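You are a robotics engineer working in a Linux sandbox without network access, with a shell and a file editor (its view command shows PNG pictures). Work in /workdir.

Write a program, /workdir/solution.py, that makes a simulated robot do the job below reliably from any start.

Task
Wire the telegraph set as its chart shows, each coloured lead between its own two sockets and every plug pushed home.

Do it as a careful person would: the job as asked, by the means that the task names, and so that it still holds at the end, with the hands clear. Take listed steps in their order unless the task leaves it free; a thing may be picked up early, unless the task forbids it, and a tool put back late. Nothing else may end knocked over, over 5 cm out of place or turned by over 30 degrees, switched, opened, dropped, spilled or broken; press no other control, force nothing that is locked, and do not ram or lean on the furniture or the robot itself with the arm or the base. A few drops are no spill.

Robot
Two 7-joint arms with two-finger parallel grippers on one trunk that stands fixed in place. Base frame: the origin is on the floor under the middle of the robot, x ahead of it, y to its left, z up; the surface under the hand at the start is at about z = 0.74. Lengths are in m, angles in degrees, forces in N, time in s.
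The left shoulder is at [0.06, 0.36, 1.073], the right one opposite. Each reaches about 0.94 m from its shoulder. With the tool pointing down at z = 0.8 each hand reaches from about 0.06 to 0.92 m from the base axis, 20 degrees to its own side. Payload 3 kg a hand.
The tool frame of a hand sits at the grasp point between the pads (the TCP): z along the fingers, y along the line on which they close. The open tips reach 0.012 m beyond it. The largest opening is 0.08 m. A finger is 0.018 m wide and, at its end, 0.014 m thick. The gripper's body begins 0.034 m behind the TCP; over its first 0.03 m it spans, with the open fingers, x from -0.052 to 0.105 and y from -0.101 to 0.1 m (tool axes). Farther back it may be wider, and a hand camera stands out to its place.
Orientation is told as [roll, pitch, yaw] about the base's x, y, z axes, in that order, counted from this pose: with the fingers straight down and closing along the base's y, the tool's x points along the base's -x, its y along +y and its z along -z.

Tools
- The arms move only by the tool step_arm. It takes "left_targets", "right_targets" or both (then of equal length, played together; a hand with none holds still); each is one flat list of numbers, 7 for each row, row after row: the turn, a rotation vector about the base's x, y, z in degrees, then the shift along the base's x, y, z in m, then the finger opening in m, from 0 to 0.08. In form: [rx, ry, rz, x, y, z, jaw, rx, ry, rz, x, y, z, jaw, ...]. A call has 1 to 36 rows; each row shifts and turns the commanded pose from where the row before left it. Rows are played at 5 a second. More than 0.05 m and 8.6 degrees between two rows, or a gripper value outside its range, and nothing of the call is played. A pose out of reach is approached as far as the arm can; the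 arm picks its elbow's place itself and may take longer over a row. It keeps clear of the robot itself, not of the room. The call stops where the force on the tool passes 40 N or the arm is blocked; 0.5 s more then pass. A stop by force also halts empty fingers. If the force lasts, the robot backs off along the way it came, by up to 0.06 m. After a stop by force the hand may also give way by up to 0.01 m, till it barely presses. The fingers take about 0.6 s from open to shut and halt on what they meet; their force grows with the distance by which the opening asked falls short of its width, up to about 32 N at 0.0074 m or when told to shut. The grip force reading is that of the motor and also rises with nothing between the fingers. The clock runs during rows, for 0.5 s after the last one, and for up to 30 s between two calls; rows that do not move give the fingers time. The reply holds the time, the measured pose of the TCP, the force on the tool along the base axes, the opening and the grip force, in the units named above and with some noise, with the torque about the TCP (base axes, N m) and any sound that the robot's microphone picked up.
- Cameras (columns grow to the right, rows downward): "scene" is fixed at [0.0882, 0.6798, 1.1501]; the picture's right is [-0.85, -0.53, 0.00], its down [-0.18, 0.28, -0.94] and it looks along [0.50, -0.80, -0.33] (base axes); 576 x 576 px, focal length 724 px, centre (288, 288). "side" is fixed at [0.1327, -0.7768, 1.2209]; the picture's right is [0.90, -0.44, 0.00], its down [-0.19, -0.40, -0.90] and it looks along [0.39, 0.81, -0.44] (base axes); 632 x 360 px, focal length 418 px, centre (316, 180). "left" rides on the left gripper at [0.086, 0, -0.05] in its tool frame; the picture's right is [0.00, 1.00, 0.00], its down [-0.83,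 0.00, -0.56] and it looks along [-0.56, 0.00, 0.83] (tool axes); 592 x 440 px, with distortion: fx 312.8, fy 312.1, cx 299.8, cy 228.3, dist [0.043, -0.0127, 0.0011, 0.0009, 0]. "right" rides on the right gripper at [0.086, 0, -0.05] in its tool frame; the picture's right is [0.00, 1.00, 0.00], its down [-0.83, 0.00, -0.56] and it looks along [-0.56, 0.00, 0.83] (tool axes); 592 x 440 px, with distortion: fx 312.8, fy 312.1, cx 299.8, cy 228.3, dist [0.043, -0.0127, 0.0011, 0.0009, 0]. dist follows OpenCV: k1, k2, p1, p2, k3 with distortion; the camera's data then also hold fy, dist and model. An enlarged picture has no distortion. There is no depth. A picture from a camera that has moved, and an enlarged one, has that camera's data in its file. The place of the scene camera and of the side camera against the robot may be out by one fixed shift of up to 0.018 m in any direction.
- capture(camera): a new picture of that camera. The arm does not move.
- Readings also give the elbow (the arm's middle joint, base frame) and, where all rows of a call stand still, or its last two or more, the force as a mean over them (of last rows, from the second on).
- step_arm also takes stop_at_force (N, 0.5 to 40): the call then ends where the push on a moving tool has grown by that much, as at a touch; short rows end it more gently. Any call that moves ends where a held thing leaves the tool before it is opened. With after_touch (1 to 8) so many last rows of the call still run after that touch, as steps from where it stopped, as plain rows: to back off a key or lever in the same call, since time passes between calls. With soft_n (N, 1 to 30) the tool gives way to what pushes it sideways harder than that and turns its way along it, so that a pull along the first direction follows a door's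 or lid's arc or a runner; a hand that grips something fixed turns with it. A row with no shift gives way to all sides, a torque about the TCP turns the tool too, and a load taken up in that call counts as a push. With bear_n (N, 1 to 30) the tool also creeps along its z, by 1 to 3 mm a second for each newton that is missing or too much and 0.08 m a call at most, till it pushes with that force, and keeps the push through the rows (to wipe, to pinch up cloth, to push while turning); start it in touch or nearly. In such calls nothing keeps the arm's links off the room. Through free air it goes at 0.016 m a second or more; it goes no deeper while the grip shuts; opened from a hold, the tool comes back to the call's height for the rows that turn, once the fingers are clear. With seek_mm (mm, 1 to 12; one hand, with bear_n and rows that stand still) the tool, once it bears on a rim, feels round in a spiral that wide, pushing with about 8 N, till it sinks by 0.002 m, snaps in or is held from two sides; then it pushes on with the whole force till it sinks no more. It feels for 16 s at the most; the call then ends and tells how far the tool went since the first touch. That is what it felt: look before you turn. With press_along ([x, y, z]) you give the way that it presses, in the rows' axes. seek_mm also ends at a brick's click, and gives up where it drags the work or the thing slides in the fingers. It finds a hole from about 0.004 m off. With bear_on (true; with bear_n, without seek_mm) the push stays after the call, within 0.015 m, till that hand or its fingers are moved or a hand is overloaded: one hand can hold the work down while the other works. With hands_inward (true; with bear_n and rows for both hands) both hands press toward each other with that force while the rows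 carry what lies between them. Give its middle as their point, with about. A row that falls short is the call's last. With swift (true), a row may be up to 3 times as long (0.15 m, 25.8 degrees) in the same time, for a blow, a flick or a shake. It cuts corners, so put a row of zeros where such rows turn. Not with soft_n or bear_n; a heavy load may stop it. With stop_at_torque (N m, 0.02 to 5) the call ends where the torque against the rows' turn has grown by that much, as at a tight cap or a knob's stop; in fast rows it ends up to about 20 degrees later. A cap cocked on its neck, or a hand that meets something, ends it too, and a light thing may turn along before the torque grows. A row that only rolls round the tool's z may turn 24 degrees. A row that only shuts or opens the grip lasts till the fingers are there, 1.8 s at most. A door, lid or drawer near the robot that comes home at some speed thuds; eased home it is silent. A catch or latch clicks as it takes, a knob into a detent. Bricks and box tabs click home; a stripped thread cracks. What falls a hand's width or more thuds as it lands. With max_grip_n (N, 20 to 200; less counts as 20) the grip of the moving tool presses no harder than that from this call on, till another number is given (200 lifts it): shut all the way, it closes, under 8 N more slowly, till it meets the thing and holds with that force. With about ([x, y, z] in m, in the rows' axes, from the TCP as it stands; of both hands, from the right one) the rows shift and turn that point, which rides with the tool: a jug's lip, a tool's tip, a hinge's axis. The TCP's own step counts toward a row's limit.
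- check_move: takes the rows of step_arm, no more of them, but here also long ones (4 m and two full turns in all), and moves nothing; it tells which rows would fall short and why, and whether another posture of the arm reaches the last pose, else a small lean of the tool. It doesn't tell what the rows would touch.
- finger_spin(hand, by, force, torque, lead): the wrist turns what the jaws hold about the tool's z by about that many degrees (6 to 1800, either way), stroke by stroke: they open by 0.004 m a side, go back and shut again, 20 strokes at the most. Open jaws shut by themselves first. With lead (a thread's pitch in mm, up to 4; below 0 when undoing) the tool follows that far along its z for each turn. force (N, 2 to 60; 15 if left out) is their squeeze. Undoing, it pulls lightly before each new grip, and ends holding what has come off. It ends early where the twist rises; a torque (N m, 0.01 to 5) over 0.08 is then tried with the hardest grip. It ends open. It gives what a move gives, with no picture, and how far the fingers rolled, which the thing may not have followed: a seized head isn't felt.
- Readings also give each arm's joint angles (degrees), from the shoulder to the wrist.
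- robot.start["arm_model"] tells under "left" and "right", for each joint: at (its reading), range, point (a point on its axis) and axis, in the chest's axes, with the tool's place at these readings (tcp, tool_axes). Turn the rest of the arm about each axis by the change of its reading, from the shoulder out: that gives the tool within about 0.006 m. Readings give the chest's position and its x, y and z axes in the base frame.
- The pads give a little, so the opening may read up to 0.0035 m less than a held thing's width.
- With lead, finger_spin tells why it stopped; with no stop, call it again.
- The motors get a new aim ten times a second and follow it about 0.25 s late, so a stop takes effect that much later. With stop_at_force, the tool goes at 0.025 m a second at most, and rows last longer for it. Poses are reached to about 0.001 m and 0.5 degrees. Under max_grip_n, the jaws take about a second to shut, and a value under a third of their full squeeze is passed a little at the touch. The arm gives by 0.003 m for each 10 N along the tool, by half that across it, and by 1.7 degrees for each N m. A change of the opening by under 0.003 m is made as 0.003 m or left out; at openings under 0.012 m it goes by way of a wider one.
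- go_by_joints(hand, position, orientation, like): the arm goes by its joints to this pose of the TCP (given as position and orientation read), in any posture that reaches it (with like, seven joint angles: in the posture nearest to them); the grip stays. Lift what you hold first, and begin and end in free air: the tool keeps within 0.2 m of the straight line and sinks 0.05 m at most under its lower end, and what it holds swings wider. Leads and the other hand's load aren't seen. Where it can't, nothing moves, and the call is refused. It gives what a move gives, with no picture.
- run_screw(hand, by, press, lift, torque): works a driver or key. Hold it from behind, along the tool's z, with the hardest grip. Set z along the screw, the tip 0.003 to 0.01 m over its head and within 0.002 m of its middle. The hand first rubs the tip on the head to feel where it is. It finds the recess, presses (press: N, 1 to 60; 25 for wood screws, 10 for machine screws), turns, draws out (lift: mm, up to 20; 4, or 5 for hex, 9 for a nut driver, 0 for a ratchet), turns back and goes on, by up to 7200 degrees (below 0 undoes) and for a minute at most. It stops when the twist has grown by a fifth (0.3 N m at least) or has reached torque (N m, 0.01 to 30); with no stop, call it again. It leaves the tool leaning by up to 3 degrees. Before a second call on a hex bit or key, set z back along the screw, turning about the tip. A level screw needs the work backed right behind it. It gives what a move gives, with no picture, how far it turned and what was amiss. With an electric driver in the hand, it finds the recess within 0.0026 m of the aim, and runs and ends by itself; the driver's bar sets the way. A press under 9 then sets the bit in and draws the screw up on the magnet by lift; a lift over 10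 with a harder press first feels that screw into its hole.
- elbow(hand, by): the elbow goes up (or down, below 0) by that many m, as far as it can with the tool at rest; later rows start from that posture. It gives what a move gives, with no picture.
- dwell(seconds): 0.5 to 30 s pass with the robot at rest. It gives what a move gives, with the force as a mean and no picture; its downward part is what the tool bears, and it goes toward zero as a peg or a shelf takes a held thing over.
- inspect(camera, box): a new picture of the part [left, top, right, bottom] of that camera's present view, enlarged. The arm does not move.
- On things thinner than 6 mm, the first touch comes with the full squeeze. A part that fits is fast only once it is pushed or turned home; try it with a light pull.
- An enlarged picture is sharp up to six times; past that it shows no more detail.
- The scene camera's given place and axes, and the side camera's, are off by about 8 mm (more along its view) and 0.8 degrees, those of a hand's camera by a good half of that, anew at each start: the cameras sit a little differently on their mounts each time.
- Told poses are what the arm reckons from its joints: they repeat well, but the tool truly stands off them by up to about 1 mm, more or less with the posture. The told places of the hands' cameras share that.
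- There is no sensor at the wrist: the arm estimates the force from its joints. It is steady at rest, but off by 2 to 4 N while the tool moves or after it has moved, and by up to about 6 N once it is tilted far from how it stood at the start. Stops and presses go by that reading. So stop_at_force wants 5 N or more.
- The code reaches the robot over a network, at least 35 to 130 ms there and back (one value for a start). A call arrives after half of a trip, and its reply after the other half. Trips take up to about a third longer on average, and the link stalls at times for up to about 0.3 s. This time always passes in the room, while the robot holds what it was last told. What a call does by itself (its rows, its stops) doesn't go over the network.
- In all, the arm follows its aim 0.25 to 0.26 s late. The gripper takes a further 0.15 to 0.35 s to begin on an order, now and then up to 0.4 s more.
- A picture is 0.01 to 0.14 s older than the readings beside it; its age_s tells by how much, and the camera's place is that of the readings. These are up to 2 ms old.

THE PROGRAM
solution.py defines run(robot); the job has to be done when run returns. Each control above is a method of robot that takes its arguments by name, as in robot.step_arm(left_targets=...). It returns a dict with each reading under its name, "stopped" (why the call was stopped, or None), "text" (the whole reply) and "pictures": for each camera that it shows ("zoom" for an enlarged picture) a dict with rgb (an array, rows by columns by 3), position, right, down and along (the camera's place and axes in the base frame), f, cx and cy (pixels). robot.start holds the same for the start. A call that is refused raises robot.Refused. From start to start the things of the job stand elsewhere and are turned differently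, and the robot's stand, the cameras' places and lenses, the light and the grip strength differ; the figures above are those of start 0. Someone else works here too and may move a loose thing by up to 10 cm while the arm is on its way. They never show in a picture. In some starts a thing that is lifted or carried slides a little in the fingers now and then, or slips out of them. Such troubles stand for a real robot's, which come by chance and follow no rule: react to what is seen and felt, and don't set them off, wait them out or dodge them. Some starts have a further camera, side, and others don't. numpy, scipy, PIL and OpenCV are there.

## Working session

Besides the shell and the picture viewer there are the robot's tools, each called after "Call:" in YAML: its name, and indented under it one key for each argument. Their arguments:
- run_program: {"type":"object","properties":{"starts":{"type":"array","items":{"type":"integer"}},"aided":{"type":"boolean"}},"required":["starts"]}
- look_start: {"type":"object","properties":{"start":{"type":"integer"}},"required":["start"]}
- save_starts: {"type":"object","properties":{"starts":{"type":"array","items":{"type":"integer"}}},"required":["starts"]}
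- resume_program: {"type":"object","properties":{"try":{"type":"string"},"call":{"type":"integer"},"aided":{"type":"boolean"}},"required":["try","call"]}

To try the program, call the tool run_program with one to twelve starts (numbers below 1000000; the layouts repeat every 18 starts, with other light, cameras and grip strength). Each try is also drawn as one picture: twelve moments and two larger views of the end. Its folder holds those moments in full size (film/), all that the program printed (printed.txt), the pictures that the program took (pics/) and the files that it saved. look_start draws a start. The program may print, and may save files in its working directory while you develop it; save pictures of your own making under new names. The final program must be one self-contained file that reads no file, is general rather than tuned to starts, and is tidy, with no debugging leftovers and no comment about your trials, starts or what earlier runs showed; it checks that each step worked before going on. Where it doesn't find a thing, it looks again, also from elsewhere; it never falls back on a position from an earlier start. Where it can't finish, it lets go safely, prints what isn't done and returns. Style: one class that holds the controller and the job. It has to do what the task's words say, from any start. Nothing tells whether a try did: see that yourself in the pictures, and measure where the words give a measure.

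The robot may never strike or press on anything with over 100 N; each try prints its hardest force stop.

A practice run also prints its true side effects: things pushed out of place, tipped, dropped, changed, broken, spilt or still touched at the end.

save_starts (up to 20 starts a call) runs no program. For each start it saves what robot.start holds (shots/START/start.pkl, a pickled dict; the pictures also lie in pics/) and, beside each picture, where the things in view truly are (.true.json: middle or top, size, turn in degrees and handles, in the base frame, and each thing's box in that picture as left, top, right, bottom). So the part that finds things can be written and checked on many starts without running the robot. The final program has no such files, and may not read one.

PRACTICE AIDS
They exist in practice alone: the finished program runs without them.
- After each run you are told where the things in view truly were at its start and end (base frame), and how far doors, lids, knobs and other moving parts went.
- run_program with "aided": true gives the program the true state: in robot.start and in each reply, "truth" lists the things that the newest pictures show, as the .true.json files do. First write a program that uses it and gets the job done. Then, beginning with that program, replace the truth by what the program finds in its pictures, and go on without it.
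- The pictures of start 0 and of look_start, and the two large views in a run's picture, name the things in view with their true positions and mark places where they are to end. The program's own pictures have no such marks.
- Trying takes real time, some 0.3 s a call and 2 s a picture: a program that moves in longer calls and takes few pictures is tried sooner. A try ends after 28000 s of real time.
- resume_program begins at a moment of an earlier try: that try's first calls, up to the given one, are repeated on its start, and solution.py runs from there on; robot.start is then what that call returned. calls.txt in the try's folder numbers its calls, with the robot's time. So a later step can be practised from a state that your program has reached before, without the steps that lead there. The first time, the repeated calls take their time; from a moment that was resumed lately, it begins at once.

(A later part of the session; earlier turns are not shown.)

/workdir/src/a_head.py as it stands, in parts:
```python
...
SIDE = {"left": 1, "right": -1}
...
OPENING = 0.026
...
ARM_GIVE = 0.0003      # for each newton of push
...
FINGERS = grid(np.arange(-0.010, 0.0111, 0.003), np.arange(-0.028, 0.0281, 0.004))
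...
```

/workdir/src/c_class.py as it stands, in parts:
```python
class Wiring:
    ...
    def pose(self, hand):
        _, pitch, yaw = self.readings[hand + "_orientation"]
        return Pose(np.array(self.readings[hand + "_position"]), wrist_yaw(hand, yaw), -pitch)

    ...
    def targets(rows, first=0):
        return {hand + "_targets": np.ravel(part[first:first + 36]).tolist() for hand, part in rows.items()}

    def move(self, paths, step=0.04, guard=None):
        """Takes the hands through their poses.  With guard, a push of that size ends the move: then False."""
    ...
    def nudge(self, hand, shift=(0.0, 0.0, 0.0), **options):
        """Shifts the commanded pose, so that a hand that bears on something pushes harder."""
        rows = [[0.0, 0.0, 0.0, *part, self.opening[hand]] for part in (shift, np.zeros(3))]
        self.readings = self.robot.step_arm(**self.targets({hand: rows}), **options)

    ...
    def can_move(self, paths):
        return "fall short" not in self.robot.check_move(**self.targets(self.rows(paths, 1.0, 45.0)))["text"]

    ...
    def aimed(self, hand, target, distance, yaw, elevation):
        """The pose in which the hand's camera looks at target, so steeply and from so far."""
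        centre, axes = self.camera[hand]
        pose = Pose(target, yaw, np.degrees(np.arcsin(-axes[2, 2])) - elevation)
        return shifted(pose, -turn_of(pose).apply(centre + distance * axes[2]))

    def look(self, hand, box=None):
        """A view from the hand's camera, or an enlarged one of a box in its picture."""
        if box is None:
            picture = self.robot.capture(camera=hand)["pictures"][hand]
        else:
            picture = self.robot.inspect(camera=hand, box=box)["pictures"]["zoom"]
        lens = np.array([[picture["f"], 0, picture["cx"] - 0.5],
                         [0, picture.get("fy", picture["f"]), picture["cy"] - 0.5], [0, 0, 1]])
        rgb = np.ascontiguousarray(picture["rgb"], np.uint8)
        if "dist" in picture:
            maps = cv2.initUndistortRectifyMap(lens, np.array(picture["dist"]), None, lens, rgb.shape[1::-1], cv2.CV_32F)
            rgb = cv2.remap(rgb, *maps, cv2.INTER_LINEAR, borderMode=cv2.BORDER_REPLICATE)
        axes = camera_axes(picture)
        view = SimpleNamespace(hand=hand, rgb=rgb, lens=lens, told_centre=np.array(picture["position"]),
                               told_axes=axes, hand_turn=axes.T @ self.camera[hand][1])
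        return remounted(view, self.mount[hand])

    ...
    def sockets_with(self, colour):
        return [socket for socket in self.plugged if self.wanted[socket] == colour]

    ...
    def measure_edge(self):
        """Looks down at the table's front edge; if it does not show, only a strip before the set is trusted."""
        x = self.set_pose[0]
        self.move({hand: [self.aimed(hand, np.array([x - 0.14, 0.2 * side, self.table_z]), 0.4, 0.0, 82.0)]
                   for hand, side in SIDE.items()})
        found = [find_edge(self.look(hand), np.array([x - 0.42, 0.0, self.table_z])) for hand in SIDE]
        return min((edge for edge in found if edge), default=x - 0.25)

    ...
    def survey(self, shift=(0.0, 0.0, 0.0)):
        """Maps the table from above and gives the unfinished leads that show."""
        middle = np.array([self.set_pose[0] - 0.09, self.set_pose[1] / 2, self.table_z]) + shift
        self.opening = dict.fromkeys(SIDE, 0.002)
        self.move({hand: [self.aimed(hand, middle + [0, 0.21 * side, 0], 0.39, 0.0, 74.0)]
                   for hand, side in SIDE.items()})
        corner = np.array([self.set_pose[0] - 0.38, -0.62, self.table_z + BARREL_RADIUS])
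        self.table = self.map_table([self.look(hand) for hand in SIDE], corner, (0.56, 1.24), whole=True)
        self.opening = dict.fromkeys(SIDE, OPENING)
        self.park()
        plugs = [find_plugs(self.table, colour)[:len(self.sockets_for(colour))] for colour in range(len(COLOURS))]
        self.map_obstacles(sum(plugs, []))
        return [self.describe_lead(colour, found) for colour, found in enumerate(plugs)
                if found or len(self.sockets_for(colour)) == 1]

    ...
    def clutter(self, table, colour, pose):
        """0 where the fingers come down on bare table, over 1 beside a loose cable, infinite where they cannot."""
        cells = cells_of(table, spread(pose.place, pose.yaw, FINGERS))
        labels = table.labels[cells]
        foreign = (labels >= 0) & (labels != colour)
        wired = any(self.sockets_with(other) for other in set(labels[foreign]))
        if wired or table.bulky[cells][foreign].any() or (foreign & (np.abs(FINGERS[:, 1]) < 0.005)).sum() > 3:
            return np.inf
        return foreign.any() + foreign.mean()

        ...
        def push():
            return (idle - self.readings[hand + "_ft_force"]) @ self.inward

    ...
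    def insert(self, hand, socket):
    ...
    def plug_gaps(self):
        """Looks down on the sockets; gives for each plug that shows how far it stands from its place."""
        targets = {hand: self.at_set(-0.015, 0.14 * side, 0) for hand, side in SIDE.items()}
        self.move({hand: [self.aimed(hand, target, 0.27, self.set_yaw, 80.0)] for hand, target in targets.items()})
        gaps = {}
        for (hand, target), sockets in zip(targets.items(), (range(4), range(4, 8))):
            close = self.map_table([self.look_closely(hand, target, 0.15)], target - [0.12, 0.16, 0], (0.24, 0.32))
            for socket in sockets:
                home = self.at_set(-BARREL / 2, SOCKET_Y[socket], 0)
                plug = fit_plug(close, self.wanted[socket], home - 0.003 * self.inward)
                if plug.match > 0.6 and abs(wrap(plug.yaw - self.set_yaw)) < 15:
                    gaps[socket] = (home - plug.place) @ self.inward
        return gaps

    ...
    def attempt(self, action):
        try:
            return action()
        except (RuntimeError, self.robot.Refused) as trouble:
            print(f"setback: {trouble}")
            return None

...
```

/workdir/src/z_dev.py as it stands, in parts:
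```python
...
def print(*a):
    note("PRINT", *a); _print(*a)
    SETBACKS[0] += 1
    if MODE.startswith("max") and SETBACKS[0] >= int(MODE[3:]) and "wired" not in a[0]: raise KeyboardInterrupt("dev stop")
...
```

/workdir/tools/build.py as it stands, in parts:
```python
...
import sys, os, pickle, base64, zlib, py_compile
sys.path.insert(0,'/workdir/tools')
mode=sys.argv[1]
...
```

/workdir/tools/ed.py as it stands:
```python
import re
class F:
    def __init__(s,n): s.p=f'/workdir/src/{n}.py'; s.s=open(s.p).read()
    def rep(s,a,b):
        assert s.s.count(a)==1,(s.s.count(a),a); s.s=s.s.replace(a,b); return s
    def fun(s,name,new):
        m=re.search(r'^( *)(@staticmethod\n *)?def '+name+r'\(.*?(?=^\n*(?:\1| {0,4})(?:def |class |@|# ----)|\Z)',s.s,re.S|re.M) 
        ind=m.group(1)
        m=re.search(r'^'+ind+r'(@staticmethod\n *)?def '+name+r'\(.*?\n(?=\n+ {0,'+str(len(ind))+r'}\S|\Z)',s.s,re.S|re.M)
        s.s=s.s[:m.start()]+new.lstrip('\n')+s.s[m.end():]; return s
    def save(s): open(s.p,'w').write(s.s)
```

View /workdir/tmp/m.png

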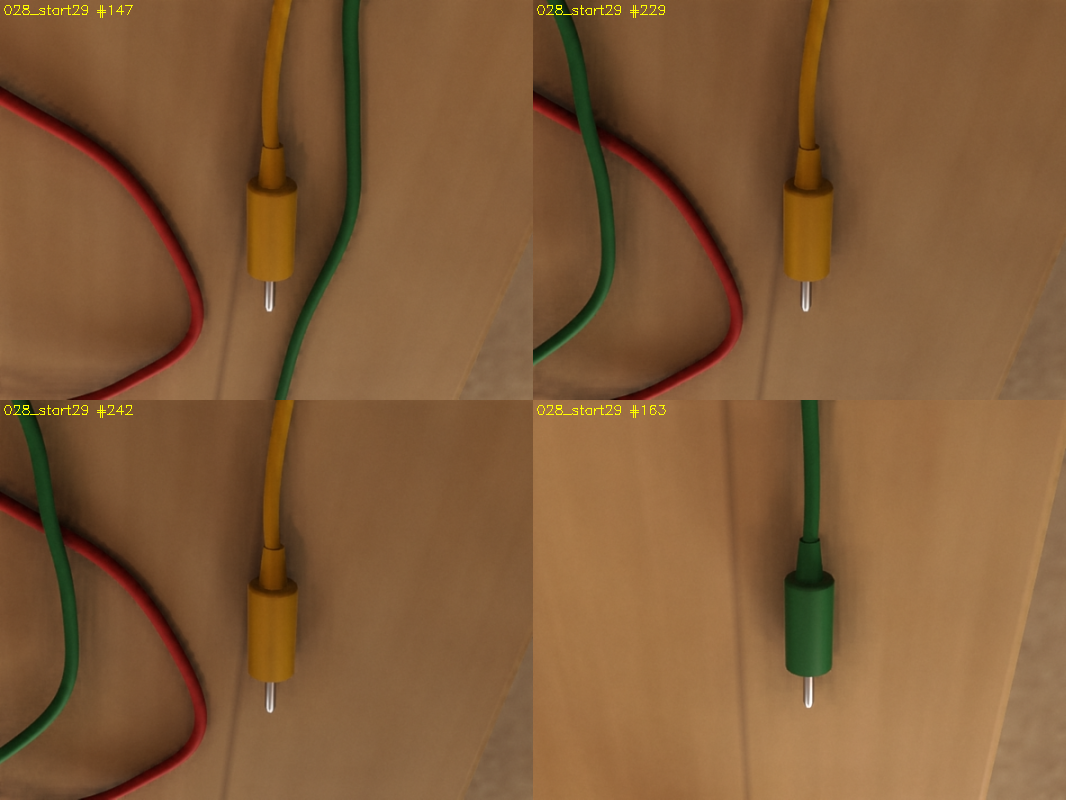

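```bash
cd /workdir && python3 - <<'E'
import re,glob,numpy as np
P=[]
for f in sorted(glob.glob('runs/02[4-8]*/trace.txt')):
    L=open(f).read().split('\n')
    for i,l in enumerate(L):
        if l.startswith('< fit_held_plug'):
            m=re.search(r'\], (-?[\d.]+), ([\d.]+)\)',l)
            if not m: continue
            # max push until push_home returns
            F=[];snap=False;seek=False;res=None
            for k in L[i+1:i+40]:
                if k.startswith('< push_home'): res=k.split()[2]; break
                if k.startswith('< aim_at'): break
                mm=re.search(r'F\[(-?[\d.]+)',k)
                if mm: F.append(-float(mm.group(1)))
                snap|='snap' in k; seek|='seek_mm' in k
            P.append((float(m.group(1)),max(F or [0]),snap,seek,res,f.split('/')[1]))
P.sort()
print(len(P)); print(np.histogram([p[0] for p in P],bins=np.arange(-38,2,2)))
for p in P:
    if p[0]>-10.5 or p[1]>20 or not p[2]: print(p)
print('seek share',np.mean([p[3] for p in P]))
E
```

```text
99
(array([ 0,  0,  1,  0,  0,  1,  0,  1,  5, 11,  2,  4, 22, 47,  3,  2,  0,
        0,  0]), array([-38, -36, -34, -32, -30, -28, -26, -24, -22, -20, -18, -16, -14,
       -12, -10,  -8,  -6,  -4,  -2,   0]))
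(-33.29, 2.9, False, False, None, '027_start22')
(-27.91, 31.0, False, True, 'False', '027_start22')
(-20.7, 2.3, False, False, None, '027_start18')
(-19.57, 21.0, True, False, 'True', '028_start34')
(-17.61, 21.1, True, True, 'True', '028_start26')
(-14.81, 23.6, True, True, 'True', '028_start30')
(-13.03, 17.9, False, True, 'False', '027_start43')
(-12.49, 20.7, True, False, 'True', '027_start64')
(-12.05, 22.1, True, False, 'True', '028_start32')
(-11.72, 22.9, True, False, 'True', '028_start27')
(-11.58, 20.7, True, False, 'True', '028_start26')
(-11.19, 20.1, True, False, 'True', '028_start34')
(-10.08, 24.7, True, False, 'True', '028_start27')
(-9.4, 13.9, True, False, 'True', '028_start29')
(-9.159, 13.8, True, False, 'True', '028_start29')
(-8.046, 9.5, True, False, 'True', '028_start31')
(-7.284, 18.5, True, False, 'True', '028_start27')
(-7.097, 30.0, False, False, 'True', '028_start26')
seek share 0.08080808080808081
```

```bash
cd /workdir && cat > tmp/e1.py <<'E'
import sys; sys.path.insert(0,'/workdir/tools')
from ed import F
f=F('c_class')
f.rep('''    def look(self, hand, box=None):''','''    def look_down_on(self, targets, distance, yaw, elevation):
        """Points the hands' cameras at their targets, less steeply if the arms do not reach so far."""
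        for flatter in (0, 8, 16, 24):
            paths = {hand: [self.aimed(hand, target, distance, yaw, elevation - flatter)]
                     for hand, target in targets.items()}
            if self.can_move(paths):
                break
        self.move(paths)

    def look(self, hand, box=None):''')
f.rep('''        self.move({hand: [self.aimed(hand, np.array([x - 0.14, 0.2 * side, self.table_z]), 0.4, 0.0, 82.0)]
                   for hand, side in SIDE.items()})
''','''        targets = {hand: np.array([x - 0.14, 0.2 * side, self.table_z]) for hand, side in SIDE.items()}
        self.look_down_on(targets, 0.4, 0.0, 82.0)
''')
f.rep('''        self.move({hand: [self.aimed(hand, middle + [0, 0.21 * side, 0], 0.39, 0.0, 74.0)]
                   for hand, side in SIDE.items()})
''','''        self.look_down_on({hand: middle + [0, 0.21 * side, 0] for hand, side in SIDE.items()}, 0.39, 0.0, 74.0)
''')
f.rep('''        self.move({hand: [self.aimed(hand, target, 0.27, self.set_yaw, 80.0)] for hand, target in targets.items()})
''','''        self.look_down_on(targets, 0.27, self.set_yaw, 80.0)
''')
f.rep('''        wired = any(self.sockets_with(other) for other in set(labels[foreign]))
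        if wired or table.bulky[cells][foreign].any() or (foreign & (np.abs(FINGERS[:, 1]) < 0.005)).sum() > 3:
''','''        aside = np.abs(FINGERS[:, 1])
        wired = any(self.sockets_with(other) for other in set(labels[foreign & (aside < 0.022)]))
        if wired or table.bulky[cells][foreign].any() or (foreign & (aside < 0.005)).sum() > 3:
''')
f.rep('''        except (RuntimeError, self.robot.Refused) as trouble:''','''        except (RuntimeError, ValueError, IndexError, cv2.error, self.robot.Refused) as trouble:''')
f.rep('''            maps = cv2.initUndistortRectifyMap(lens, np.array(picture["dist"]), None, lens, rgb.shape[1::-1], cv2.CV_32F)
''','''            distortion = np.array(picture["dist"])
            maps = cv2.initUndistortRectifyMap(lens, distortion, None, lens, rgb.shape[1::-1], cv2.CV_32F)
''')
f.save()
E
python3 tmp/e1.py && python3 tools/build.py full 028_start26:454
```

```text
state [ 0.7156 -0.0912  0.7737 -7.8014 -0.1039] {0, 1, 2, 3, 4, 5, 6, 7}
```

Call:
resume_program:
  try: "028_start26"
  call: 454
  aided: true

```text
start 26: the program ran to its end; ended at 900 s after 51 calls; force stops 0; side effects: none; picture: runs/029_start26/film.png
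truly, at the start (base frame, m): red lead middle [0.607, -0.154, 0.743]; red plug middle [0.606, 0.083, 0.747], turned 0.0 degrees; red plug middle [0.608, -0.392, 0.747], turned -179.0 degrees; yellow lead middle [0.607, -0.018, 0.743]; yellow plug middle [0.569, 0.216, 0.747], turned 9.0 degrees; yellow plug middle [0.642, -0.253, 0.747], turned -174.0 degrees; blue lead middle [0.649, -0.122, 0.743]; blue plug middle [0.652, 0.116, 0.747], turned -1.0 degrees; blue plug middle [0.644, -0.36, 0.747], turned 178.0 degrees; green lead middle [0.512, -0.057, 0.743]; green plug middle [0.479, 0.179, 0.747], turned 8.0 degrees; green plug middle [0.542, -0.293, 0.747], turned -172.0 degrees; swivel mirror middle [0.594, 0.415, 0.784], turned -75.0 degrees; knurled nut middle [0.505, 0.37, 0.747], turned -90.0 degrees; black eyepiece middle [0.65, 0.415, 0.77], turned -90.0 degrees; lens tube middle [0.705, 0.415, 0.8], turned -90.0 degrees
truly, at the end (base frame, m): red lead middle [0.605, 0.062, 0.754]; red plug middle [0.721, 0.004, 0.774], turned -98.0 degrees; red plug middle [0.733, 0.075, 0.774], turned -99.0 degrees; yellow lead middle [0.581, -0.143, 0.753]; yellow plug middle [0.683, -0.253, 0.774], turned -98.0 degrees; yellow plug middle [0.713, -0.054, 0.774], turned -99.0 degrees; blue lead middle [0.563, -0.237, 0.754]; blue plug middle [0.675, -0.311, 0.774], turned -98.0 degrees; blue plug middle [0.694, -0.182, 0.774], turned -99.0 degrees; green lead middle [0.613, 0.023, 0.753]; green plug middle [0.742, 0.132, 0.774], turned -98.0 degrees; green plug middle [0.702, -0.125, 0.774], turned -99.0 degrees; brass column middle [0.5, 0.455, 0.757], turned -90.0 degrees; knurled nut middle [0.505, 0.37, 0.747], turned -90.0 degrees; swivel mirror middle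 [0.594, 0.415, 0.784], turned -75.0 degrees; black eyepiece middle [0.65, 0.415, 0.77], turned -90.0 degrees
all four leads are wired as the chart shows, and every plug is home
steps: push_again push_again
```

```bash
cd /workdir && cut -c1-230 runs/029_start26/trace.txt
```

```text
== step at 0
> check_plugs ()
      check: left hand would fall short: row 1 (row 1: the arm is stretched; short by 0.053 m and 10.0 degrees; no clear posture reaches the la
      #3 t830.1  l [0.7043, 0.0496, 0.9566] [-0.5, 16.1, -8.0] F[-1.2, -0.5, 0.1] o0.0257 r [0.6674, -0.2262, 0.9599] [0.1, 16.0, -7.9] F[0.5, 1.8, -2.0] o0.0257 
      #4 inspect {'camera': 'left', 'box': [128, 95, 474, 355]}
      #5 inspect {'camera': 'right', 'box': [128, 99, 471, 356]}
< plug_gaps {0:0.004002 1:-0.001132 2:-0.0006237 3:-0.0006356 4:-0.001063 5:-0.001983 6:-0.00173 7:-0.002056} 0.5s
< check_plugs {0:0.003669} 0.5s
> push_again (0, 0.003669)
      #6 t834.9  l [0.7034, 0.1377, 0.9205] [0.3, -11.6, -7.5] F[-1.3, -2.4, 1.6] o0.0257 r [0.3601, -0.601, 1.0195] [0.1, 0.2, 0.1] F[0.0, -0.3, -0.3] o0.0257 
      #7 t841.3 {'stop_at_force': 10} l [0.7237, 0.1337, 0.7809] [-0.1, -12.4, -7.4] F[-1.6, -1.2, 0.2] o0.0257 
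      #8 t842.1 {'stop_at_force': 10} l [0.7238, 0.1338, 0.7805] [-0.1, -11.8, -7.4] F[-0.3, -0.6, 1.4] o0.0257 
      #9 t843.5  l [0.7236, 0.1339, 0.7804] [-0.1, -11.8, -7.4] F[-0.5, -0.6, 1.5] o0.0129 
      #10 t844.5  l [0.7236, 0.1338, 0.7804] [-0.1, -11.8, -7.4] F[-3.7, 0.1, 2.1] o0.0129 
      #11 t845.6  l [0.7236, 0.1337, 0.7804] [-0.1, -11.7, -7.4] F[-10.5, 1.4, 3.8] o0.0129 
      #12 t846.6  l [0.7237, 0.1336, 0.7804] [-0.1, -11.6, -7.4] F[-13.9, 2.4, 4.3] o0.0129 
      #13 t847.6  l [0.724, 0.1334, 0.7805] [-0.1, -11.4, -7.3] F[-20.4, 4.0, 5.1] o0.0129 
      #14 t848.6  l [0.7264, 0.1334, 0.7805] [-0.1, -11.3, -7.4] F[-16.5, 1.3, 4.4] o0.0129 
      #15 t849.6  l [0.7264, 0.1334, 0.7805] [-0.1, -11.3, -7.4] F[-21.0, 3.3, 5.6] o0.0129 
      #16 t850.7  l [0.7281, 0.1333, 0.7806] [-0.1, -11.3, -7.4] F[-19.5, 0.1, 5.9] o0.0129 
      #17 t851.7  l [0.7302, 0.1331, 0.7804] [-0.1, -11.2, -7.4] F[-17.0, 2.6, 4.7] o0.0129 
      #18 t852.7  l [0.7319, 0.1331, 0.7806] [-0.1, -11.2, -7.4] F[-18.7, 2.5, 5.5] o0.0129 
      #19 t853.7  l [0.732, 0.1331, 0.7806] [-0.1, -11.2, -7.5] F[-21.4, 2.8, 5.9] o0.0129 
      #20 t854.8  l [0.7319, 0.1331, 0.7805] [-0.1, -11.5, -7.5] F[-4.3, -1.3, 1.0] o0.0129 
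< push_home True 0.0s
      #21 t856.0  l [0.7322, 0.1322, 0.7805] [-0.1, -12.0, -7.5] F[-1.2, -0.9, 1.0] o0.0257 
      #22 t857.6  l [0.7222, 0.1345, 0.9175] [-0.1, -11.9, -7.5] F[-1.4, -0.4, 1.3] o0.0257 
      #23 t859.4  l [0.7221, 0.1346, 0.9203] [-0.1, -12.0, -7.5] F[1.2, 0.6, 0.9] o0.0257 r [0.3606, -0.5991, 1.0188] [0.0, 0.2, 0.1] F[-1.5, -0.3, 0.0] o0.0257 
== step at 23
> check_plugs ()
      check: left hand would fall short: row 1 (row 1: the arm is stretched; short by 0.016 m and 6.0 degrees; no clear posture reaches the las
      #26 t862.9  l [0.7047, 0.0505, 0.9567] [0.0, 16.2, -7.5] F[-2.3, -2.3, 3.3] o0.0257 r [0.6686, -0.2258, 0.9576] [-0.1, 16.6, -7.6] F[-0.6, 0.2, 0.1] o0.0257 
      #27 inspect {'camera': 'left', 'box': [125, 95, 471, 355]}
      #28 inspect {'camera': 'right', 'box': [127, 102, 472, 360]}
< plug_gaps {0:-0.004558 1:-0.006875 2:-0.005005 3:-0.004014 4:-0.002639 5:-0.002483 6:-0.0009521 7:-0.0001311} 0.5s
< check_plugs {0:0.0023} 0.5s
> push_again (0, 0.0023)
      #29 t866.8  l [0.7118, 0.1371, 0.9185] [0.2, -11.9, -8.4] F[-0.9, 0.3, 3.2] o0.0257 r [0.3599, -0.6008, 1.0207] [0.3, -0.6, 0.3] F[0.8, 1.9, -0.1] o0.0257 
      #30 t873.1 {'stop_at_force': 10} l [0.7304, 0.133, 0.7803] [0.2, -11.8, -8.4] F[-0.4, -0.3, 2.9] o0.0257 
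      #31 t873.9 {'stop_at_force': 10} l [0.7317, 0.1322, 0.7807] [-0.2, -12.2, -8.3] F[0.2, -1.1, 1.4] o0.0257 
      #32 t875.4  l [0.7318, 0.1333, 0.7807] [-0.1, -12.1, -8.2] F[0.4, 0.3, 2.2] o0.0129 
      #33 t876.4  l [0.7318, 0.1332, 0.7807] [-0.1, -12.0, -8.2] F[-6.5, 2.2, 3.9] o0.0129 
      #34 t877.4  l [0.7318, 0.1332, 0.7808] [-0.1, -12.0, -8.2] F[-9.9, 3.0, 4.6] o0.0129 
      #35 t878.4  l [0.7321, 0.1331, 0.7808] [0.0, -11.9, -8.2] F[-12.7, 3.4, 5.4] o0.0129 
      #36 t879.5  l [0.7339, 0.1331, 0.7808] [0.0, -11.9, -8.2] F[-14.5, 4.4, 3.5] o0.0129 
      #37 t880.5  l [0.7353, 0.1331, 0.7809] [-0.1, -11.8, -8.3] F[-14.4, 2.7, 3.5] o0.0129  heard: snap
      #38 t881.5  l [0.7353, 0.133, 0.781] [0.0, -11.7, -8.3] F[-17.1, 4.8, 4.4] o0.0129 
      #39 t882.5  l [0.7352, 0.133, 0.7809] [0.0, -11.9, -8.3] F[-3.7, 2.0, 0.8] o0.0129 
< push_home True 0.0s
      #40 t884.4  l [0.7352, 0.1331, 0.7809] [0.0, -11.9, -8.3] F[-0.6, -2.2, -0.6] o0.0257 
      #41 t886.0  l [0.7252, 0.1338, 0.9182] [-0.1, -12.1, -8.4] F[-1.6, -0.1, 1.0] o0.0257 
      #42 t887.0  l [0.7255, 0.134, 0.9198] [-0.2, -12.1, -8.4] F[-0.3, -2.1, 0.3] o0.0257 r [0.3604, -0.6005, 1.0207] [-0.3, -0.3, 0.2] F[0.3, -0.5, -0.7] o0.0257 
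== step at 42
> check_plugs ()
      check: left hand would fall short: row 1 (row 1: the arm is stretched; short by 0.018 m and 6.0 degrees; no clear posture reaches the las
      #45 t890.6  l [0.7101, 0.0505, 0.9574] [0.1, 16.0, -8.4] F[0.2, -0.5, 0.1] o0.0257 r [0.6709, -0.2239, 0.9577] [0.0, 16.5, -8.3] F[-1.8, 0.8, 0.6] o0.0257 
      #46 inspect {'camera': 'left', 'box': [124, 94, 470, 354]}
      #47 inspect {'camera': 'right', 'box': [125, 101, 470, 359]}
< plug_gaps {0:-0.0005022 1:-0.0005795 2:6.044e-05 3:0.0004432 4:0.000441 5:-0.0003288 6:0.0004604 7:0.0002505} 0.5s
< check_plugs {} 0.5s
      #48 t892.3  l [0.71, 0.0502, 0.9575] [0.0, 16.0, -8.4] F[-0.3, -1.0, 0.8] o0.0257 r [0.6705, -0.2251, 0.9582] [0.1, 16.4, -8.3] F[-2.4, -0.5, 0.5] o0.0257 
      #49 t895.4  l [0.4198, 0.3993, 0.9993] [-0.1, 0.2, 0.0] F[0.1, -2.3, -0.1] o0.0257 r [0.4209, -0.4, 1.0005] [-0.1, -0.3, 0.0] F[0.6, 0.5, 0.0] o0.0257 
      #50 go_by_joints {'hand': 'left', 'position': [0.42, 0.4, 0.9996410322318674], 'orientation': [0.0, 0.0, 0.0], 'like': [0.0, -28.0, 0.0, 158.0, 0.0, 50.0, 0.0]}
      #51 go_by_joints {'hand': 'right', 'position': [0.42, -0.4, 0.9996410322318674], 'orientation': [0.0, 0.0, 0.0], 'like': [0.0, -28.0, 0.0, 158.0, 0.0, 50.0, 0.0]}
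PRINT all four leads are wired as the chart shows, and every plug is home
```

```bash
cd /workdir && cat > tools/snapf.py <<'E'
import re,glob,sys,numpy as np
for f in sorted(sum([glob.glob(f'runs/{a}/trace.txt') for a in sys.argv[1:]],[])):
    L=open(f).read().split('\n'); out=[]
    for i,l in enumerate(L):
        if l.startswith('> insert'): s=l.split(',')[1].strip(' )')
        if l.startswith('< fit_held_plug'):
            rows=[]
            for k in L[i+1:i+40]:
                if k.startswith('< '): break
                m=re.search(r'[lr] \[([-\d., ]+)\] \[[^\]]*\] F\[([-\d., ]+)\]',k)
                if m: rows.append((np.array(m.group(1).split(','),float),np.array(m.group(2).split(','),float),'snap' in k,'stop_at' in k))
            if not rows: continue
            k=[j for j,r in enumerate(rows) if r[2]]
            if len(rows)<3: continue
            idle=rows[1][1]
            end=k[0] if k else len(rows)
            pk=max([np.hypot(*(r[1]-idle)[:2]) for r in rows[2:end]] or [0])
            out.append(f"{s}:{pk:.0f}{'' if k else '!'}")
    print(f.split('/')[1],' '.join(out))
E
python3 tools/snapf.py '01[5-9]*' '02*'
```

```text
015_start6 
016_start3 
017_start3 
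018_start3 
019_start10 6:15 3:16
019_start3 1:16 2:16
019_start5 1:15 2:10
019_start6 0:12 4:19
020_start10 0:19! 4:31! 6:9 3:15 7:12 5:33!
020_start3 7:10 5:18 1:19 2:16 0:22! 4:9 6:11 3:11
020_start5 1:14 2:13 0:16 4:10 6:9 3:26 7:12 5:16
020_start6 0:11 4:21 3:19 6:16 1:15 2:11 7:14 5:11
021_start19 6:10 3:17 7:20 5:20 0:17 4:19 1:10 2:14
021_start20 6:15 3:18 7:15 5:12 1:12 2:30 0:21 4:14
021_start25 7:18 5:14 4:17 0:12 6:16 3:13
021_start46 7:18 5:11 0:16 4:17 6:12 3:13
022_start46 
023_start46 
024_start46 
025_start46 
026_start46 
027_start18 7:19 5:2! 5:13 4:10 0:16 6:18 3:17 1:19 2:11
027_start22 1:12 2:32! 7:14 5:14 0:15 4:19 6:12 3:14
027_start43 1:18 2:18! 2:9 4:11 0:11 6:9 3:11 7:15 5:8
027_start64 1:13 2:16 6:11 3:21 0:17 4:15 7:13 5:16
028_start26 0:30! 4:16 1:13 2:20 6:16 3:17 7:9 5:18
028_start27 7:17 5:19 1:15 2:23 6:13 3:17 0:18 4:17
028_start29 1:19 2:18 0:13 4:15 6:8 3:15 7:14 5:12
028_start30 6:18 3:24 7:9 5:12 0:19 4:15 1:15 2:17
028_start31 1:16 2:13 6:14 3:20 4:11 0:7 7:19 5:15
028_start32 0:14 4:22 7:9 5:14 6:12 3:19 1:13 2:13
028_start33 6:16 3:11 0:13 4:18 7:19 5:17 1:12 2:17
028_start34 1:11 2:21 6:13 3:16 0:12 4:13 7:11 5:11
029_start26 
```

```bash
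cd /workdir && python3 - <<'E'
import re
for run,sock in (('028_start26',0),('028_start30',3),('028_start27',2),('028_start32',4),('028_start31',0)):
    L=open(f'runs/{run}/trace.txt').read().split('\n')
    i=[k for k,l in enumerate(L) if l.startswith('> insert') and l.endswith(f' {sock})')][0]
    print(run)
    for l in L[i:i+40]:
        if 'capture' in l or 'inspect' in l or 'fit_set' in l: continue
        print(re.sub(r' r \[.*? o[\d.]+(?= |$)','',l)[:170] if l.count(' F[')==2 else l[:170])
        if l.startswith('< push_home'): break
E
```

```text
028_start26
> insert (left, 0)
      #53 t77.0  l [0.6704, 0.1117, 0.8447] [-0.1, -12.0, -7.5] F[-0.6, -2.1, 0.9] o0.0129 
< aim_at [0.7437 0.1307 0.7737] 0.1s
< fit_held_plug ([ 0.0162 -0.     -0.011 ], -7.097, 1.078) 0.7s
      #56 t82.6 {'stop_at_force': 10} l [0.7075, 0.1353, 0.7805] [0.0, -10.4, -7.6] F[-0.8, -0.9, 2.8] o0.0129 
      #57 t84.2 {'stop_at_force': 10} l [0.709, 0.1354, 0.7808] [0.0, -9.9, -7.6] F[-1.1, -1.0, 0.7] o0.0129 
      #58 t86.8 {'stop_at_force': 9} l [0.7166, 0.1344, 0.781] [0.0, -9.9, -7.6] F[-4.6, -1.9, 1.7] o0.0129 
      #59 t87.8  l [0.7178, 0.1344, 0.7807] [0.0, -9.8, -7.5] F[-5.5, -1.6, 2.7] o0.0129 
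      #60 t88.8  l [0.7183, 0.1339, 0.7808] [0.1, -9.8, -7.5] F[-8.3, 0.7, 1.6] o0.0129 
      #61 t89.8  l [0.7206, 0.134, 0.7806] [0.1, -9.7, -7.7] F[-6.7, 0.4, 1.8] o0.0129 
      #62 t90.9  l [0.7215, 0.1337, 0.7806] [0.1, -9.6, -7.7] F[-7.6, 0.5, 1.2] o0.0129 
      #63 t91.9  l [0.7222, 0.1336, 0.7804] [0.1, -9.6, -7.7] F[-11.2, 2.4, 3.4] o0.0129 
      #64 t92.9  l [0.7228, 0.1334, 0.7804] [0.2, -9.5, -7.7] F[-14.9, 2.0, 4.5] o0.0129 
      #65 t93.9  l [0.723, 0.1334, 0.7804] [0.2, -9.4, -7.7] F[-19.1, 3.3, 5.9] o0.0129 
      #66 t95.0  l [0.7231, 0.1334, 0.7804] [0.2, -9.2, -7.7] F[-22.3, 2.6, 6.7] o0.0129 
      #67 t96.0  l [0.7232, 0.1334, 0.7804] [0.2, -9.1, -7.7] F[-25.6, 3.5, 7.5] o0.0129 
      #68 t97.0  l [0.725, 0.1333, 0.7803] [0.2, -8.8, -7.7] F[-26.3, 3.7, 6.9] o0.0129 
      #69 t98.0  l [0.7263, 0.1332, 0.78] [0.2, -8.8, -7.7] F[-28.3, 4.4, 6.9] o0.0129 
      #70 t99.0  l [0.7277, 0.1329, 0.7794] [0.2, -8.8, -7.7] F[-26.9, 6.4, 7.8] o0.0129 
      #71 t100.1  l [0.7292, 0.1328, 0.7796] [0.2, -8.8, -7.7] F[-28.1, 6.0, 6.7] o0.0129 
      #72 t101.1  l [0.7292, 0.1328, 0.7796] [0.2, -8.8, -7.7] F[-30.0, 6.3, 7.3] o0.0129 
      #73 t102.1  l [0.7292, 0.1329, 0.7796] [0.1, -9.3, -7.6] F[-4.9, -0.2, 0.4] o0.0129 
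< push_home True 0.0s
028_start30
> insert (left, 3)
      #108 t183.2  l [0.5178, 0.0516, 0.8433] [-0.4, -12.1, -0.6] F[0.9, 0.2, 1.5] o0.0128  stops so far: 1, the hardest at 40 N
< aim_at [0.5891 0.0216 0.7739] 0.1s
< fit_held_plug ([ 0.0171  0.0005 -0.0101], -14.81, 1.103) 0.8s
      #111 t189.0 {'stop_at_force': 10} l [0.552, 0.0218, 0.7797] [0.0, -14.7, -0.1] F[-0.4, -0.1, -0.2] o0.0128  stops so far: 1, the hardest at 40 N
      #112 t189.8 {'stop_at_force': 10} l [0.552, 0.0213, 0.7797] [0.5, -15.0, -0.8] F[0.3, 1.9, 0.0] o0.0128  stops so far: 1, the hardest at 40 N
      #113 t192.3 {'stop_at_force': 9} l [0.5568, 0.0207, 0.779] [0.1, -14.8, -0.6] F[0.9, 0.8, -2.1] o0.0128 stopped in row 9 (left hand): the force on the tool changed 
      #114 t197.2 {'bear_n': 8, 'seek_mm': 5} l [0.5643, 0.0211, 0.7822] [-0.1, -14.9, -0.2] F[-1.5, 0.9, 0.0] o0.0128 stopped in row 2 (left hand): it sank and bears aga
      #115 t198.2  l [0.5643, 0.0211, 0.7822] [-0.1, -14.9, -0.2] F[-4.2, 0.9, 0.5] o0.0128  stops so far: 1, the hardest at 40 N
      #116 t199.2  l [0.5647, 0.0211, 0.7822] [-0.1, -14.8, -0.2] F[-7.2, 1.2, 0.7] o0.0128  stops so far: 1, the hardest at 40 N
      #117 t200.2  l [0.5647, 0.0211, 0.7822] [0.0, -14.8, -0.2] F[-10.5, 3.1, 1.5] o0.0128  stops so far: 1, the hardest at 40 N
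      #118 t201.3  l [0.5647, 0.0211, 0.7822] [0.0, -14.8, -0.2] F[-16.8, 5.5, 3.3] o0.0128  stops so far: 1, the hardest at 40 N
      #119 t202.3  l [0.5647, 0.021, 0.7822] [0.1, -14.8, -0.2] F[-20.4, 5.7, 3.6] o0.0128  stops so far: 1, the hardest at 40 N
      #120 t203.3  l [0.5647, 0.021, 0.7822] [0.1, -14.7, -0.2] F[-23.6, 6.1, 4.5] o0.0128  stops so far: 1, the hardest at 40 N
      #121 t204.3  l [0.5693, 0.021, 0.7806] [0.0, -14.6, -0.2] F[-12.1, 3.0, 1.9] o0.0128  stops so far: 1, the hardest at 40 N
      #122 t205.4  l [0.5709, 0.0208, 0.781] [0.0, -14.6, -0.2] F[-11.9, 2.9, 2.5] o0.0128  heard: snap stops so far: 1, the hardest at 40 N
      #123 t206.4  l [0.571, 0.0208, 0.7809] [0.1, -14.7, -0.2] F[-13.2, 3.8, 3.0] o0.0128  stops so far: 1, the hardest at 40 N
      #124 t207.4  l [0.571, 0.0208, 0.7809] [0.0, -14.7, -0.2] F[-7.1, 1.6, 1.8] o0.0128  stops so far: 1, the hardest at 40 N
< push_home True 0.0s
028_start27
> insert (right, 2)
      #178 t289.4  l [0.3601, 0.6012, 1.0192] [0.3, 0.0, -0.1] F[1.0, 0.4, 1.5] o0.0257 
< aim_at [0.6493 0.017  0.7745] 0.1s
< fit_held_plug ([ 0.0143 -0.001  -0.01  ], -10.08, 1.088) 0.7s
      #181 t294.9 {'stop_at_force': 10} r [0.6154, 0.012, 0.7814] [-0.1, -10.0, 10.2] F[-0.8, -0.1, -2.8] o0.0127 
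      #182 t295.6 {'stop_at_force': 10} r [0.6162, 0.0119, 0.7825] [-0.1, -10.0, 10.2] F[-0.7, -0.5, -1.9] o0.0127 
      #183 t298.1 {'stop_at_force': 9} r [0.6231, 0.013, 0.7832] [0.2, -10.3, 10.0] F[-6.1, -4.0, 1.2] o0.0127 
      #184 t299.1  r [0.6239, 0.0133, 0.7829] [0.2, -10.1, 10.1] F[-7.8, -3.5, 0.5] o0.0127 
      #185 t300.0  r [0.6265, 0.0135, 0.7831] [0.2, -10.2, 10.0] F[-4.5, -3.3, -0.6] o0.0127 
      #186 t301.0  r [0.627, 0.0136, 0.7831] [0.2, -10.1, 10.1] F[-7.6, -4.0, 0.6] o0.0127 
      #187 t301.9  r [0.628, 0.0139, 0.7831] [0.1, -10.1, 10.1] F[-9.0, -5.1, 2.1] o0.0127 
      #188 t302.9  r [0.6282, 0.014, 0.7831] [0.1, -10.0, 10.1] F[-11.9, -6.8, 2.4] o0.0127 
      #189 t303.8  r [0.6288, 0.014, 0.7828] [0.0, -10.0, 10.0] F[-14.8, -6.9, 2.8] o0.0127 
      #190 t304.8  r [0.6292, 0.0141, 0.7825] [-0.1, -10.0, 10.1] F[-17.3, -8.0, 3.8] o0.0127 
      #191 t305.7  r [0.6297, 0.0141, 0.782] [-0.2, -9.9, 10.2] F[-21.5, -10.0, 3.0] o0.0127 
      #192 t306.7  r [0.631, 0.0147, 0.7816] [-0.3, -9.7, 10.2] F[-21.2, -9.7, 2.4] o0.0127 
      #193 t307.6  r [0.6326, 0.0153, 0.7817] [-0.4, -9.7, 10.2] F[-21.5, -11.0, 2.5] o0.013 
      #194 t308.6  r [0.6335, 0.0154, 0.7817] [-0.4, -9.6, 10.3] F[-21.5, -8.6, 2.6] o0.013 
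      #195 t309.5  r [0.6349, 0.0155, 0.7815] [-0.3, -9.5, 10.3] F[-23.2, -9.8, 2.0] o0.013  heard: snap
      #196 t310.5  r [0.635, 0.0155, 0.7815] [-0.3, -9.6, 10.3] F[-24.7, -10.4, 2.6] o0.013 
      #197 t311.4  r [0.635, 0.0155, 0.7815] [-0.3, -9.6, 10.4] F[-7.6, -3.7, -1.8] o0.013 
< push_home True 0.0s
028_start32
> insert (right, 4)
      #81 t113.8  l [0.3598, 0.5991, 1.021] [-0.1, -0.4, 0.2] F[1.2, 0.8, 1.5] o0.026 
< aim_at [0.5814 0.0199 0.7745] 0.1s
< fit_held_plug ([ 0.0163  0.0005 -0.0107], -12.05, 1.131) 0.7s
      #84 t119.3 {'stop_at_force': 10} r [0.5451, 0.0225, 0.7814] [0.2, -12.1, -4.8] F[-1.4, 0.9, 0.4] o0.0128 
      #85 t120.1 {'stop_at_force': 10} r [0.5455, 0.0224, 0.7828] [-0.2, -11.9, -4.7] F[-0.4, -1.5, 0.7] o0.0128 
      #86 t122.7 {'stop_at_force': 9} r [0.5531, 0.0221, 0.7818] [0.2, -11.9, -4.9] F[-7.1, -3.1, 2.3] o0.0128 
      #87 t123.7  r [0.554, 0.0221, 0.7817] [0.2, -11.9, -4.8] F[-7.7, -1.4, 1.7] o0.0128 
      #88 t124.8  r [0.5568, 0.0218, 0.7817] [0.2, -11.9, -4.9] F[-5.9, -0.3, 0.4] o0.0128 
      #89 t125.8  r [0.5573, 0.0215, 0.7815] [0.2, -11.9, -4.8] F[-7.1, 0.4, 1.1] o0.0128 
      #90 t126.8  r [0.5582, 0.0219, 0.7817] [0.1, -11.8, -4.9] F[-13.0, -1.7, 2.0] o0.0128 
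      #91 t127.8  r [0.5582, 0.0219, 0.7817] [0.1, -11.7, -4.9] F[-14.1, -1.9, 2.2] o0.0128 
      #92 t128.8  r [0.5587, 0.0218, 0.7817] [0.0, -11.7, -5.0] F[-17.7, -2.2, 2.7] o0.0128 
      #93 t129.8  r [0.5591, 0.0217, 0.7817] [0.0, -11.6, -4.9] F[-19.7, -1.9, 3.8] o0.0128 
      #94 t130.8  r [0.5599, 0.0216, 0.7815] [0.0, -11.5, -4.9] F[-22.1, -4.0, 4.8] o0.0128 
      #95 t131.9  r [0.5625, 0.0214, 0.7817] [0.0, -11.6, -4.8] F[-16.6, -2.2, 2.7] o0.0128  heard: snap
      #96 t132.9  r [0.5639, 0.0212, 0.7819] [0.0, -11.6, -4.8] F[-16.2, -1.0, 2.9] o0.0128 
      #97 t133.9  r [0.5639, 0.0211, 0.7819] [0.1, -11.7, -4.8] F[-4.7, 0.8, 0.0] o0.0128 
< push_home True 0.0s
028_start31
> insert (left, 0)
      #209 t304.9  l [0.4841, 0.079, 0.8431] [0.0, -12.2, 2.3] F[-1.2, 0.9, 1.3] o0.013 
< aim_at [0.5523 0.1111 0.773 ] 0.1s
< fit_held_plug ([ 0.015   0.0001 -0.0121], -11.69, 1.081) 0.7s
      #212 t310.3 {'stop_at_force': 10} l [0.5176, 0.11, 0.7822] [0.2, -11.7, 2.3] F[-2.3, 1.1, 1.2] o0.013 
      #213 t311.1 {'stop_at_force': 10} l [0.5174, 0.1093, 0.7811] [-0.2, -11.5, 2.4] F[-2.2, 0.5, 1.7] o0.013 
      #214 t313.6 {'stop_at_force': 9} l [0.5261, 0.1094, 0.7818] [-0.2, -11.4, 2.3] F[-4.0, 0.6, 2.4] o0.013 
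      #215 t314.6  l [0.5278, 0.1096, 0.782] [-0.2, -11.4, 2.4] F[-4.1, 1.7, 1.6] o0.013 
      #216 t315.6  l [0.5291, 0.1097, 0.7816] [-0.2, -11.5, 2.5] F[-4.4, 3.1, 3.8] o0.013 
      #217 t316.5  l [0.5298, 0.1095, 0.782] [-0.2, -11.3, 2.4] F[-5.5, 1.7, 1.5] o0.013 
      #218 t317.5  l [0.5306, 0.1095, 0.7819] [-0.1, -11.3, 2.4] F[-7.8, 2.2, 2.0] o0.013 
      #219 t318.4  l [0.5315, 0.1098, 0.7819] [-0.1, -11.3, 2.4] F[-9.4, 2.2, 2.2] o0.013 
      #220 t319.4  l [0.5329, 0.1098, 0.7818] [-0.2, -11.3, 2.3] F[-8.9, 2.4, 1.7] o0.013 
      #221 t320.4  l [0.535, 0.11, 0.7818] [-0.2, -11.3, 2.3] F[-9.3, 2.5, 2.3] o0.013  heard: snap
      #222 t321.3  l [0.5356, 0.1101, 0.782] [-0.1, -11.3, 2.4] F[-10.8, 4.5, 2.3] o0.013 
      #223 t322.3  l [0.5355, 0.1101, 0.7819] [-0.2, -11.4, 2.3] F[-8.4, 3.5, 3.6] o0.013 
< push_home True 0.0s
```

```bash
cd /workdir && cat > tmp/e2.py <<'E'
import sys; sys.path.insert(0,'/workdir/tools')
from ed import F
f=F('c_class')
f.rep('''        def push():
            return (idle - self.readings[hand + "_ft_force"]) @ self.inward

''','''        def push():
            return (idle - self.readings[hand + "_ft_force"]) @ self.inward

        def side_load():
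            return self.readings[hand + "_ft_force"] - idle + push() * self.inward

''')
f.rep('''            self.nudge(hand, 0.0015 * self.inward)
''','''            self.nudge(hand, 0.0015 * self.inward + 0.5 * ARM_GIVE * side_load())
''')
f.save()
E
python3 tmp/e2.py
cat > tmp/x_ins.py <<'E'
def experiment(job, rec):
    hand, socket = "@H@", @S@
    for h in SIDE:
        if job.readings[h + "_opening"] < 0.02:
            job.holding[h] = job.wanted[socket]; job.opening[h] = 0.0; job.picked_at[h] = job.pose(h)
        else: job.opening[h] = OPENING
    job.insert(hand, socket)
E
cat > tools/xi.sh <<'E'
#!/bin/bash
# xi.sh run:call hand socket
cd /workdir; sed "s/@H@/$2/; s/@S@/$3/" tmp/x_ins.py > tmp/x_cur.py; python3 tools/build.py full $1 tmp/x_cur.py
E
cat > tools/show.sh <<'E'
#!/bin/bash
cd /workdir; grep -v "capture\|inspect\|fit_set\|aim_at" runs/$1/trace.txt | sed -E 's/stops so far.*//; s/^ +//' | cut -c1-${2:-150}
E
chmod +x tools/*.sh; grep -n "> insert" -B2 runs/028_start26/trace.txt | head -4 | cut -c1-100; tools/xi.sh 028_start26:51 left 0
```

```text
61-      #50 t70.6 {'stop_at_force': 11} l [0.4995, 0.188, 0.9946] [0.0, -12.0, 72.6] F[0.8, 0.0, -0
62-      #51 t73.5  l [0.5404, 0.1179, 0.9931] [0.1, -11.9, -7.5] F[-1.9, 0.1, 1.8] o0.0129 r [0.501
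63:> insert (left, 0)
--
state [ 0.7145 -0.0914  0.774  -7.5614 -0.0737] set()
```

Call:
resume_program:
  try: "028_start26"
  call: 51
  aided: true

```text
start 26: the program ran to its end; ended at 105 s after 23 calls; force stops 0; side effects: tg green b is still touched; picture: runs/030_start26/film.png
truly, at the start (base frame, m): red lead middle [0.607, -0.154, 0.743]; red plug middle [0.606, 0.083, 0.747], turned 0.0 degrees; red plug middle [0.608, -0.392, 0.747], turned -179.0 degrees; yellow lead middle [0.607, -0.018, 0.743]; yellow plug middle [0.569, 0.216, 0.747], turned 9.0 degrees; yellow plug middle [0.642, -0.253, 0.747], turned -174.0 degrees; blue lead middle [0.649, -0.122, 0.743]; blue plug middle [0.652, 0.116, 0.747], turned -1.0 degrees; blue plug middle [0.644, -0.36, 0.747], turned 178.0 degrees; green lead middle [0.512, -0.057, 0.743]; green plug middle [0.479, 0.179, 0.747], turned 8.0 degrees; green plug middle [0.542, -0.293, 0.747], turned -172.0 degrees; swivel mirror middle [0.594, 0.415, 0.784], turned -75.0 degrees; knurled nut middle [0.505, 0.37, 0.747], turned -90.0 degrees; black eyepiece middle [0.65, 0.415, 0.77], turned -90.0 degrees; lens tube middle [0.705, 0.415, 0.8], turned -90.0 degrees
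truly, at the end (base frame, m): red lead middle [0.607, -0.154, 0.743]; red plug middle [0.606, 0.083, 0.747], turned 0.0 degrees; red plug middle [0.608, -0.392, 0.747], turned -179.0 degrees; yellow lead middle [0.607, -0.018, 0.743]; yellow plug middle [0.569, 0.216, 0.747], turned 9.0 degrees; yellow plug middle [0.642, -0.253, 0.747], turned -174.0 degrees; blue lead middle [0.649, -0.122, 0.743]; blue plug middle [0.652, 0.116, 0.747], turned -1.0 degrees; blue plug middle [0.644, -0.36, 0.747], turned 178.0 degrees; green lead middle [0.567, 0.019, 0.815]; green plug middle [0.733, 0.132, 0.774], turned -98.0 degrees; green plug middle [0.562, -0.127, 0.912], turned -97.0 degrees; telegraph set middle [0.777, -0.099, 0.813], turned -98.0 degrees; lens tube middle [0.705, 0.415, 0.8], turned -90.0 degrees; black eyepiece middle [0.65, 0.415, 0.77], turned -90.0 degrees; optics block middle [0.65, 0.415, 0.757], turned -90.0 degrees
steps:
```

```bash
cd /workdir && tools/show.sh 030_start26; grep -n "> insert (right, 2)" -B2 runs/028_start27/trace.txt | cut -c1-100;  grep -n "> insert (left, 3)" -B2 runs/028_start30/trace.txt | cut -c1-100
```

```text
> insert (left, 0)
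#2 t77.0  l [0.6704, 0.1117, 0.8446] [-0.1, -12.0, -7.5] F[-0.6, -2.1, 0.9] o0.0129 r [0.5582, -0.1271, 0.9202] [-0.3, -11.7, -7.3] F[-0.8, 1.0, -0.6]
< fit_held_plug ([ 0.017   0.     -0.0114], -6.727, 1.088) 0.7s
#5 t82.8 {'stop_at_force': 10} l [0.7072, 0.1352, 0.7813] [0.0, -10.0, -7.6] F[-1.0, -2.4, 0.6] o0.0129 
#6 t84.3 {'stop_at_force': 10} l [0.7082, 0.1364, 0.7801] [0.0, -10.0, -7.6] F[0.6, -1.2, 0.1] o0.0129 
#7 t87.2 {'stop_at_force': 9} l [0.7149, 0.1349, 0.7804] [0.0, -10.0, -7.6] F[0.1, -0.4, 0.5] o0.0129 stopped in row 10 (left hand): the force on the 
#8 t88.3  l [0.716, 0.1348, 0.7811] [0.0, -10.0, -7.7] F[-1.0, -3.3, 1.3] o0.0129 
#9 t89.3  l [0.717, 0.1343, 0.7804] [0.0, -10.0, -7.6] F[-2.9, -1.9, 2.4] o0.0129 
#10 t90.3  l [0.7175, 0.1342, 0.7805] [0.1, -9.9, -7.6] F[-5.1, -1.6, 3.5] o0.0129 
#11 t91.3  l [0.7193, 0.134, 0.7806] [0.1, -9.8, -7.6] F[-6.0, -1.4, 0.8] o0.0129 
#12 t92.4  l [0.7203, 0.134, 0.7808] [0.1, -9.8, -7.6] F[-4.2, -0.9, 0.7] o0.0129 
#13 t93.4  l [0.7213, 0.1338, 0.7809] [0.1, -9.7, -7.6] F[-9.5, -0.3, 2.2] o0.0129 
#14 t94.4  l [0.7222, 0.1338, 0.7806] [0.1, -9.7, -7.6] F[-11.5, 0.5, 2.2] o0.0129 
#15 t95.5  l [0.7224, 0.1335, 0.7808] [0.1, -9.6, -7.6] F[-15.1, 1.9, 3.2] o0.0129 
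#16 t96.5  l [0.7233, 0.1334, 0.7807] [0.2, -9.4, -7.7] F[-18.3, 2.4, 1.9] o0.0129 
#17 t97.5  l [0.7235, 0.1334, 0.7807] [0.2, -9.4, -7.6] F[-19.4, 2.8, 1.9] o0.0129 
#18 t98.5  l [0.7237, 0.1334, 0.7809] [0.2, -9.1, -7.7] F[-25.3, 3.0, 3.7] o0.0129 
#19 t99.6  l [0.7268, 0.1332, 0.7813] [0.1, -9.1, -7.7] F[-18.8, -1.2, 3.0] o0.0129  heard: snap
#20 t100.6  l [0.7274, 0.1329, 0.7813] [0.1, -9.2, -7.7] F[-18.8, 0.7, 4.4] o0.0129 
#21 t101.6  l [0.7273, 0.1329, 0.7813] [0.0, -9.4, -7.7] F[-4.8, -3.1, 0.7] o0.0129 
< push_home True 0.0s
#22 t103.5  l [0.7274, 0.1329, 0.7813] [0.0, -9.3, -7.7] F[-0.5, -1.4, 2.9] o0.0257 
#23 t105.1  l [0.7216, 0.1346, 0.921] [-0.1, -10.0, -7.7] F[-0.7, -2.1, -0.3] o0.0257 
203-      #175 t281.2  l [0.6189, 0.0836, 0.7821] [-0.2, -11.6, 10.6] F[-0.9, -0.3, -0.2] o0.0257 
204-      #176 t282.9  l [0.6097, 0.0826, 0.9183] [0.0, -11.7, 10.5] F[1.0, -0.4, 1.4] o0.0257 
205:> insert (right, 2)
122-      #105 t175.9  r [0.5702, -0.1804, 0.7819] [-0.2, -11.7, -0.5] F[0.4, -0.7, -0.6] o0.0257  s
123-      #106 t177.5  r [0.5614, -0.1802, 0.9191] [-0.2, -11.9, 0.0] F[0.3, -2.3, 1.1] o0.0257  sto
124:> insert (left, 3)
```

View /workdir/start0/pics/000_side.png

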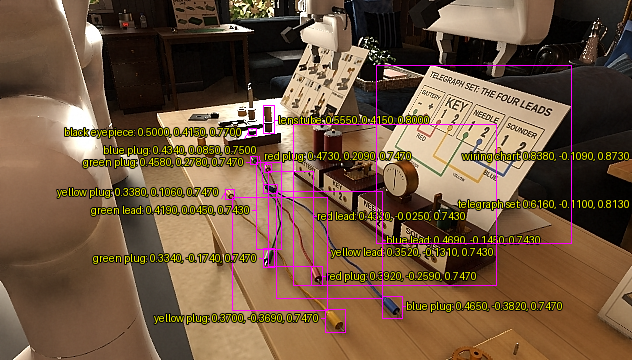

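```bash
cd /workdir && tools/xi.sh 028_start27:176 right 2
```

```text
state [ 0.6659 -0.0765  0.774  10.255  -0.1549] {1, 5, 7}
```

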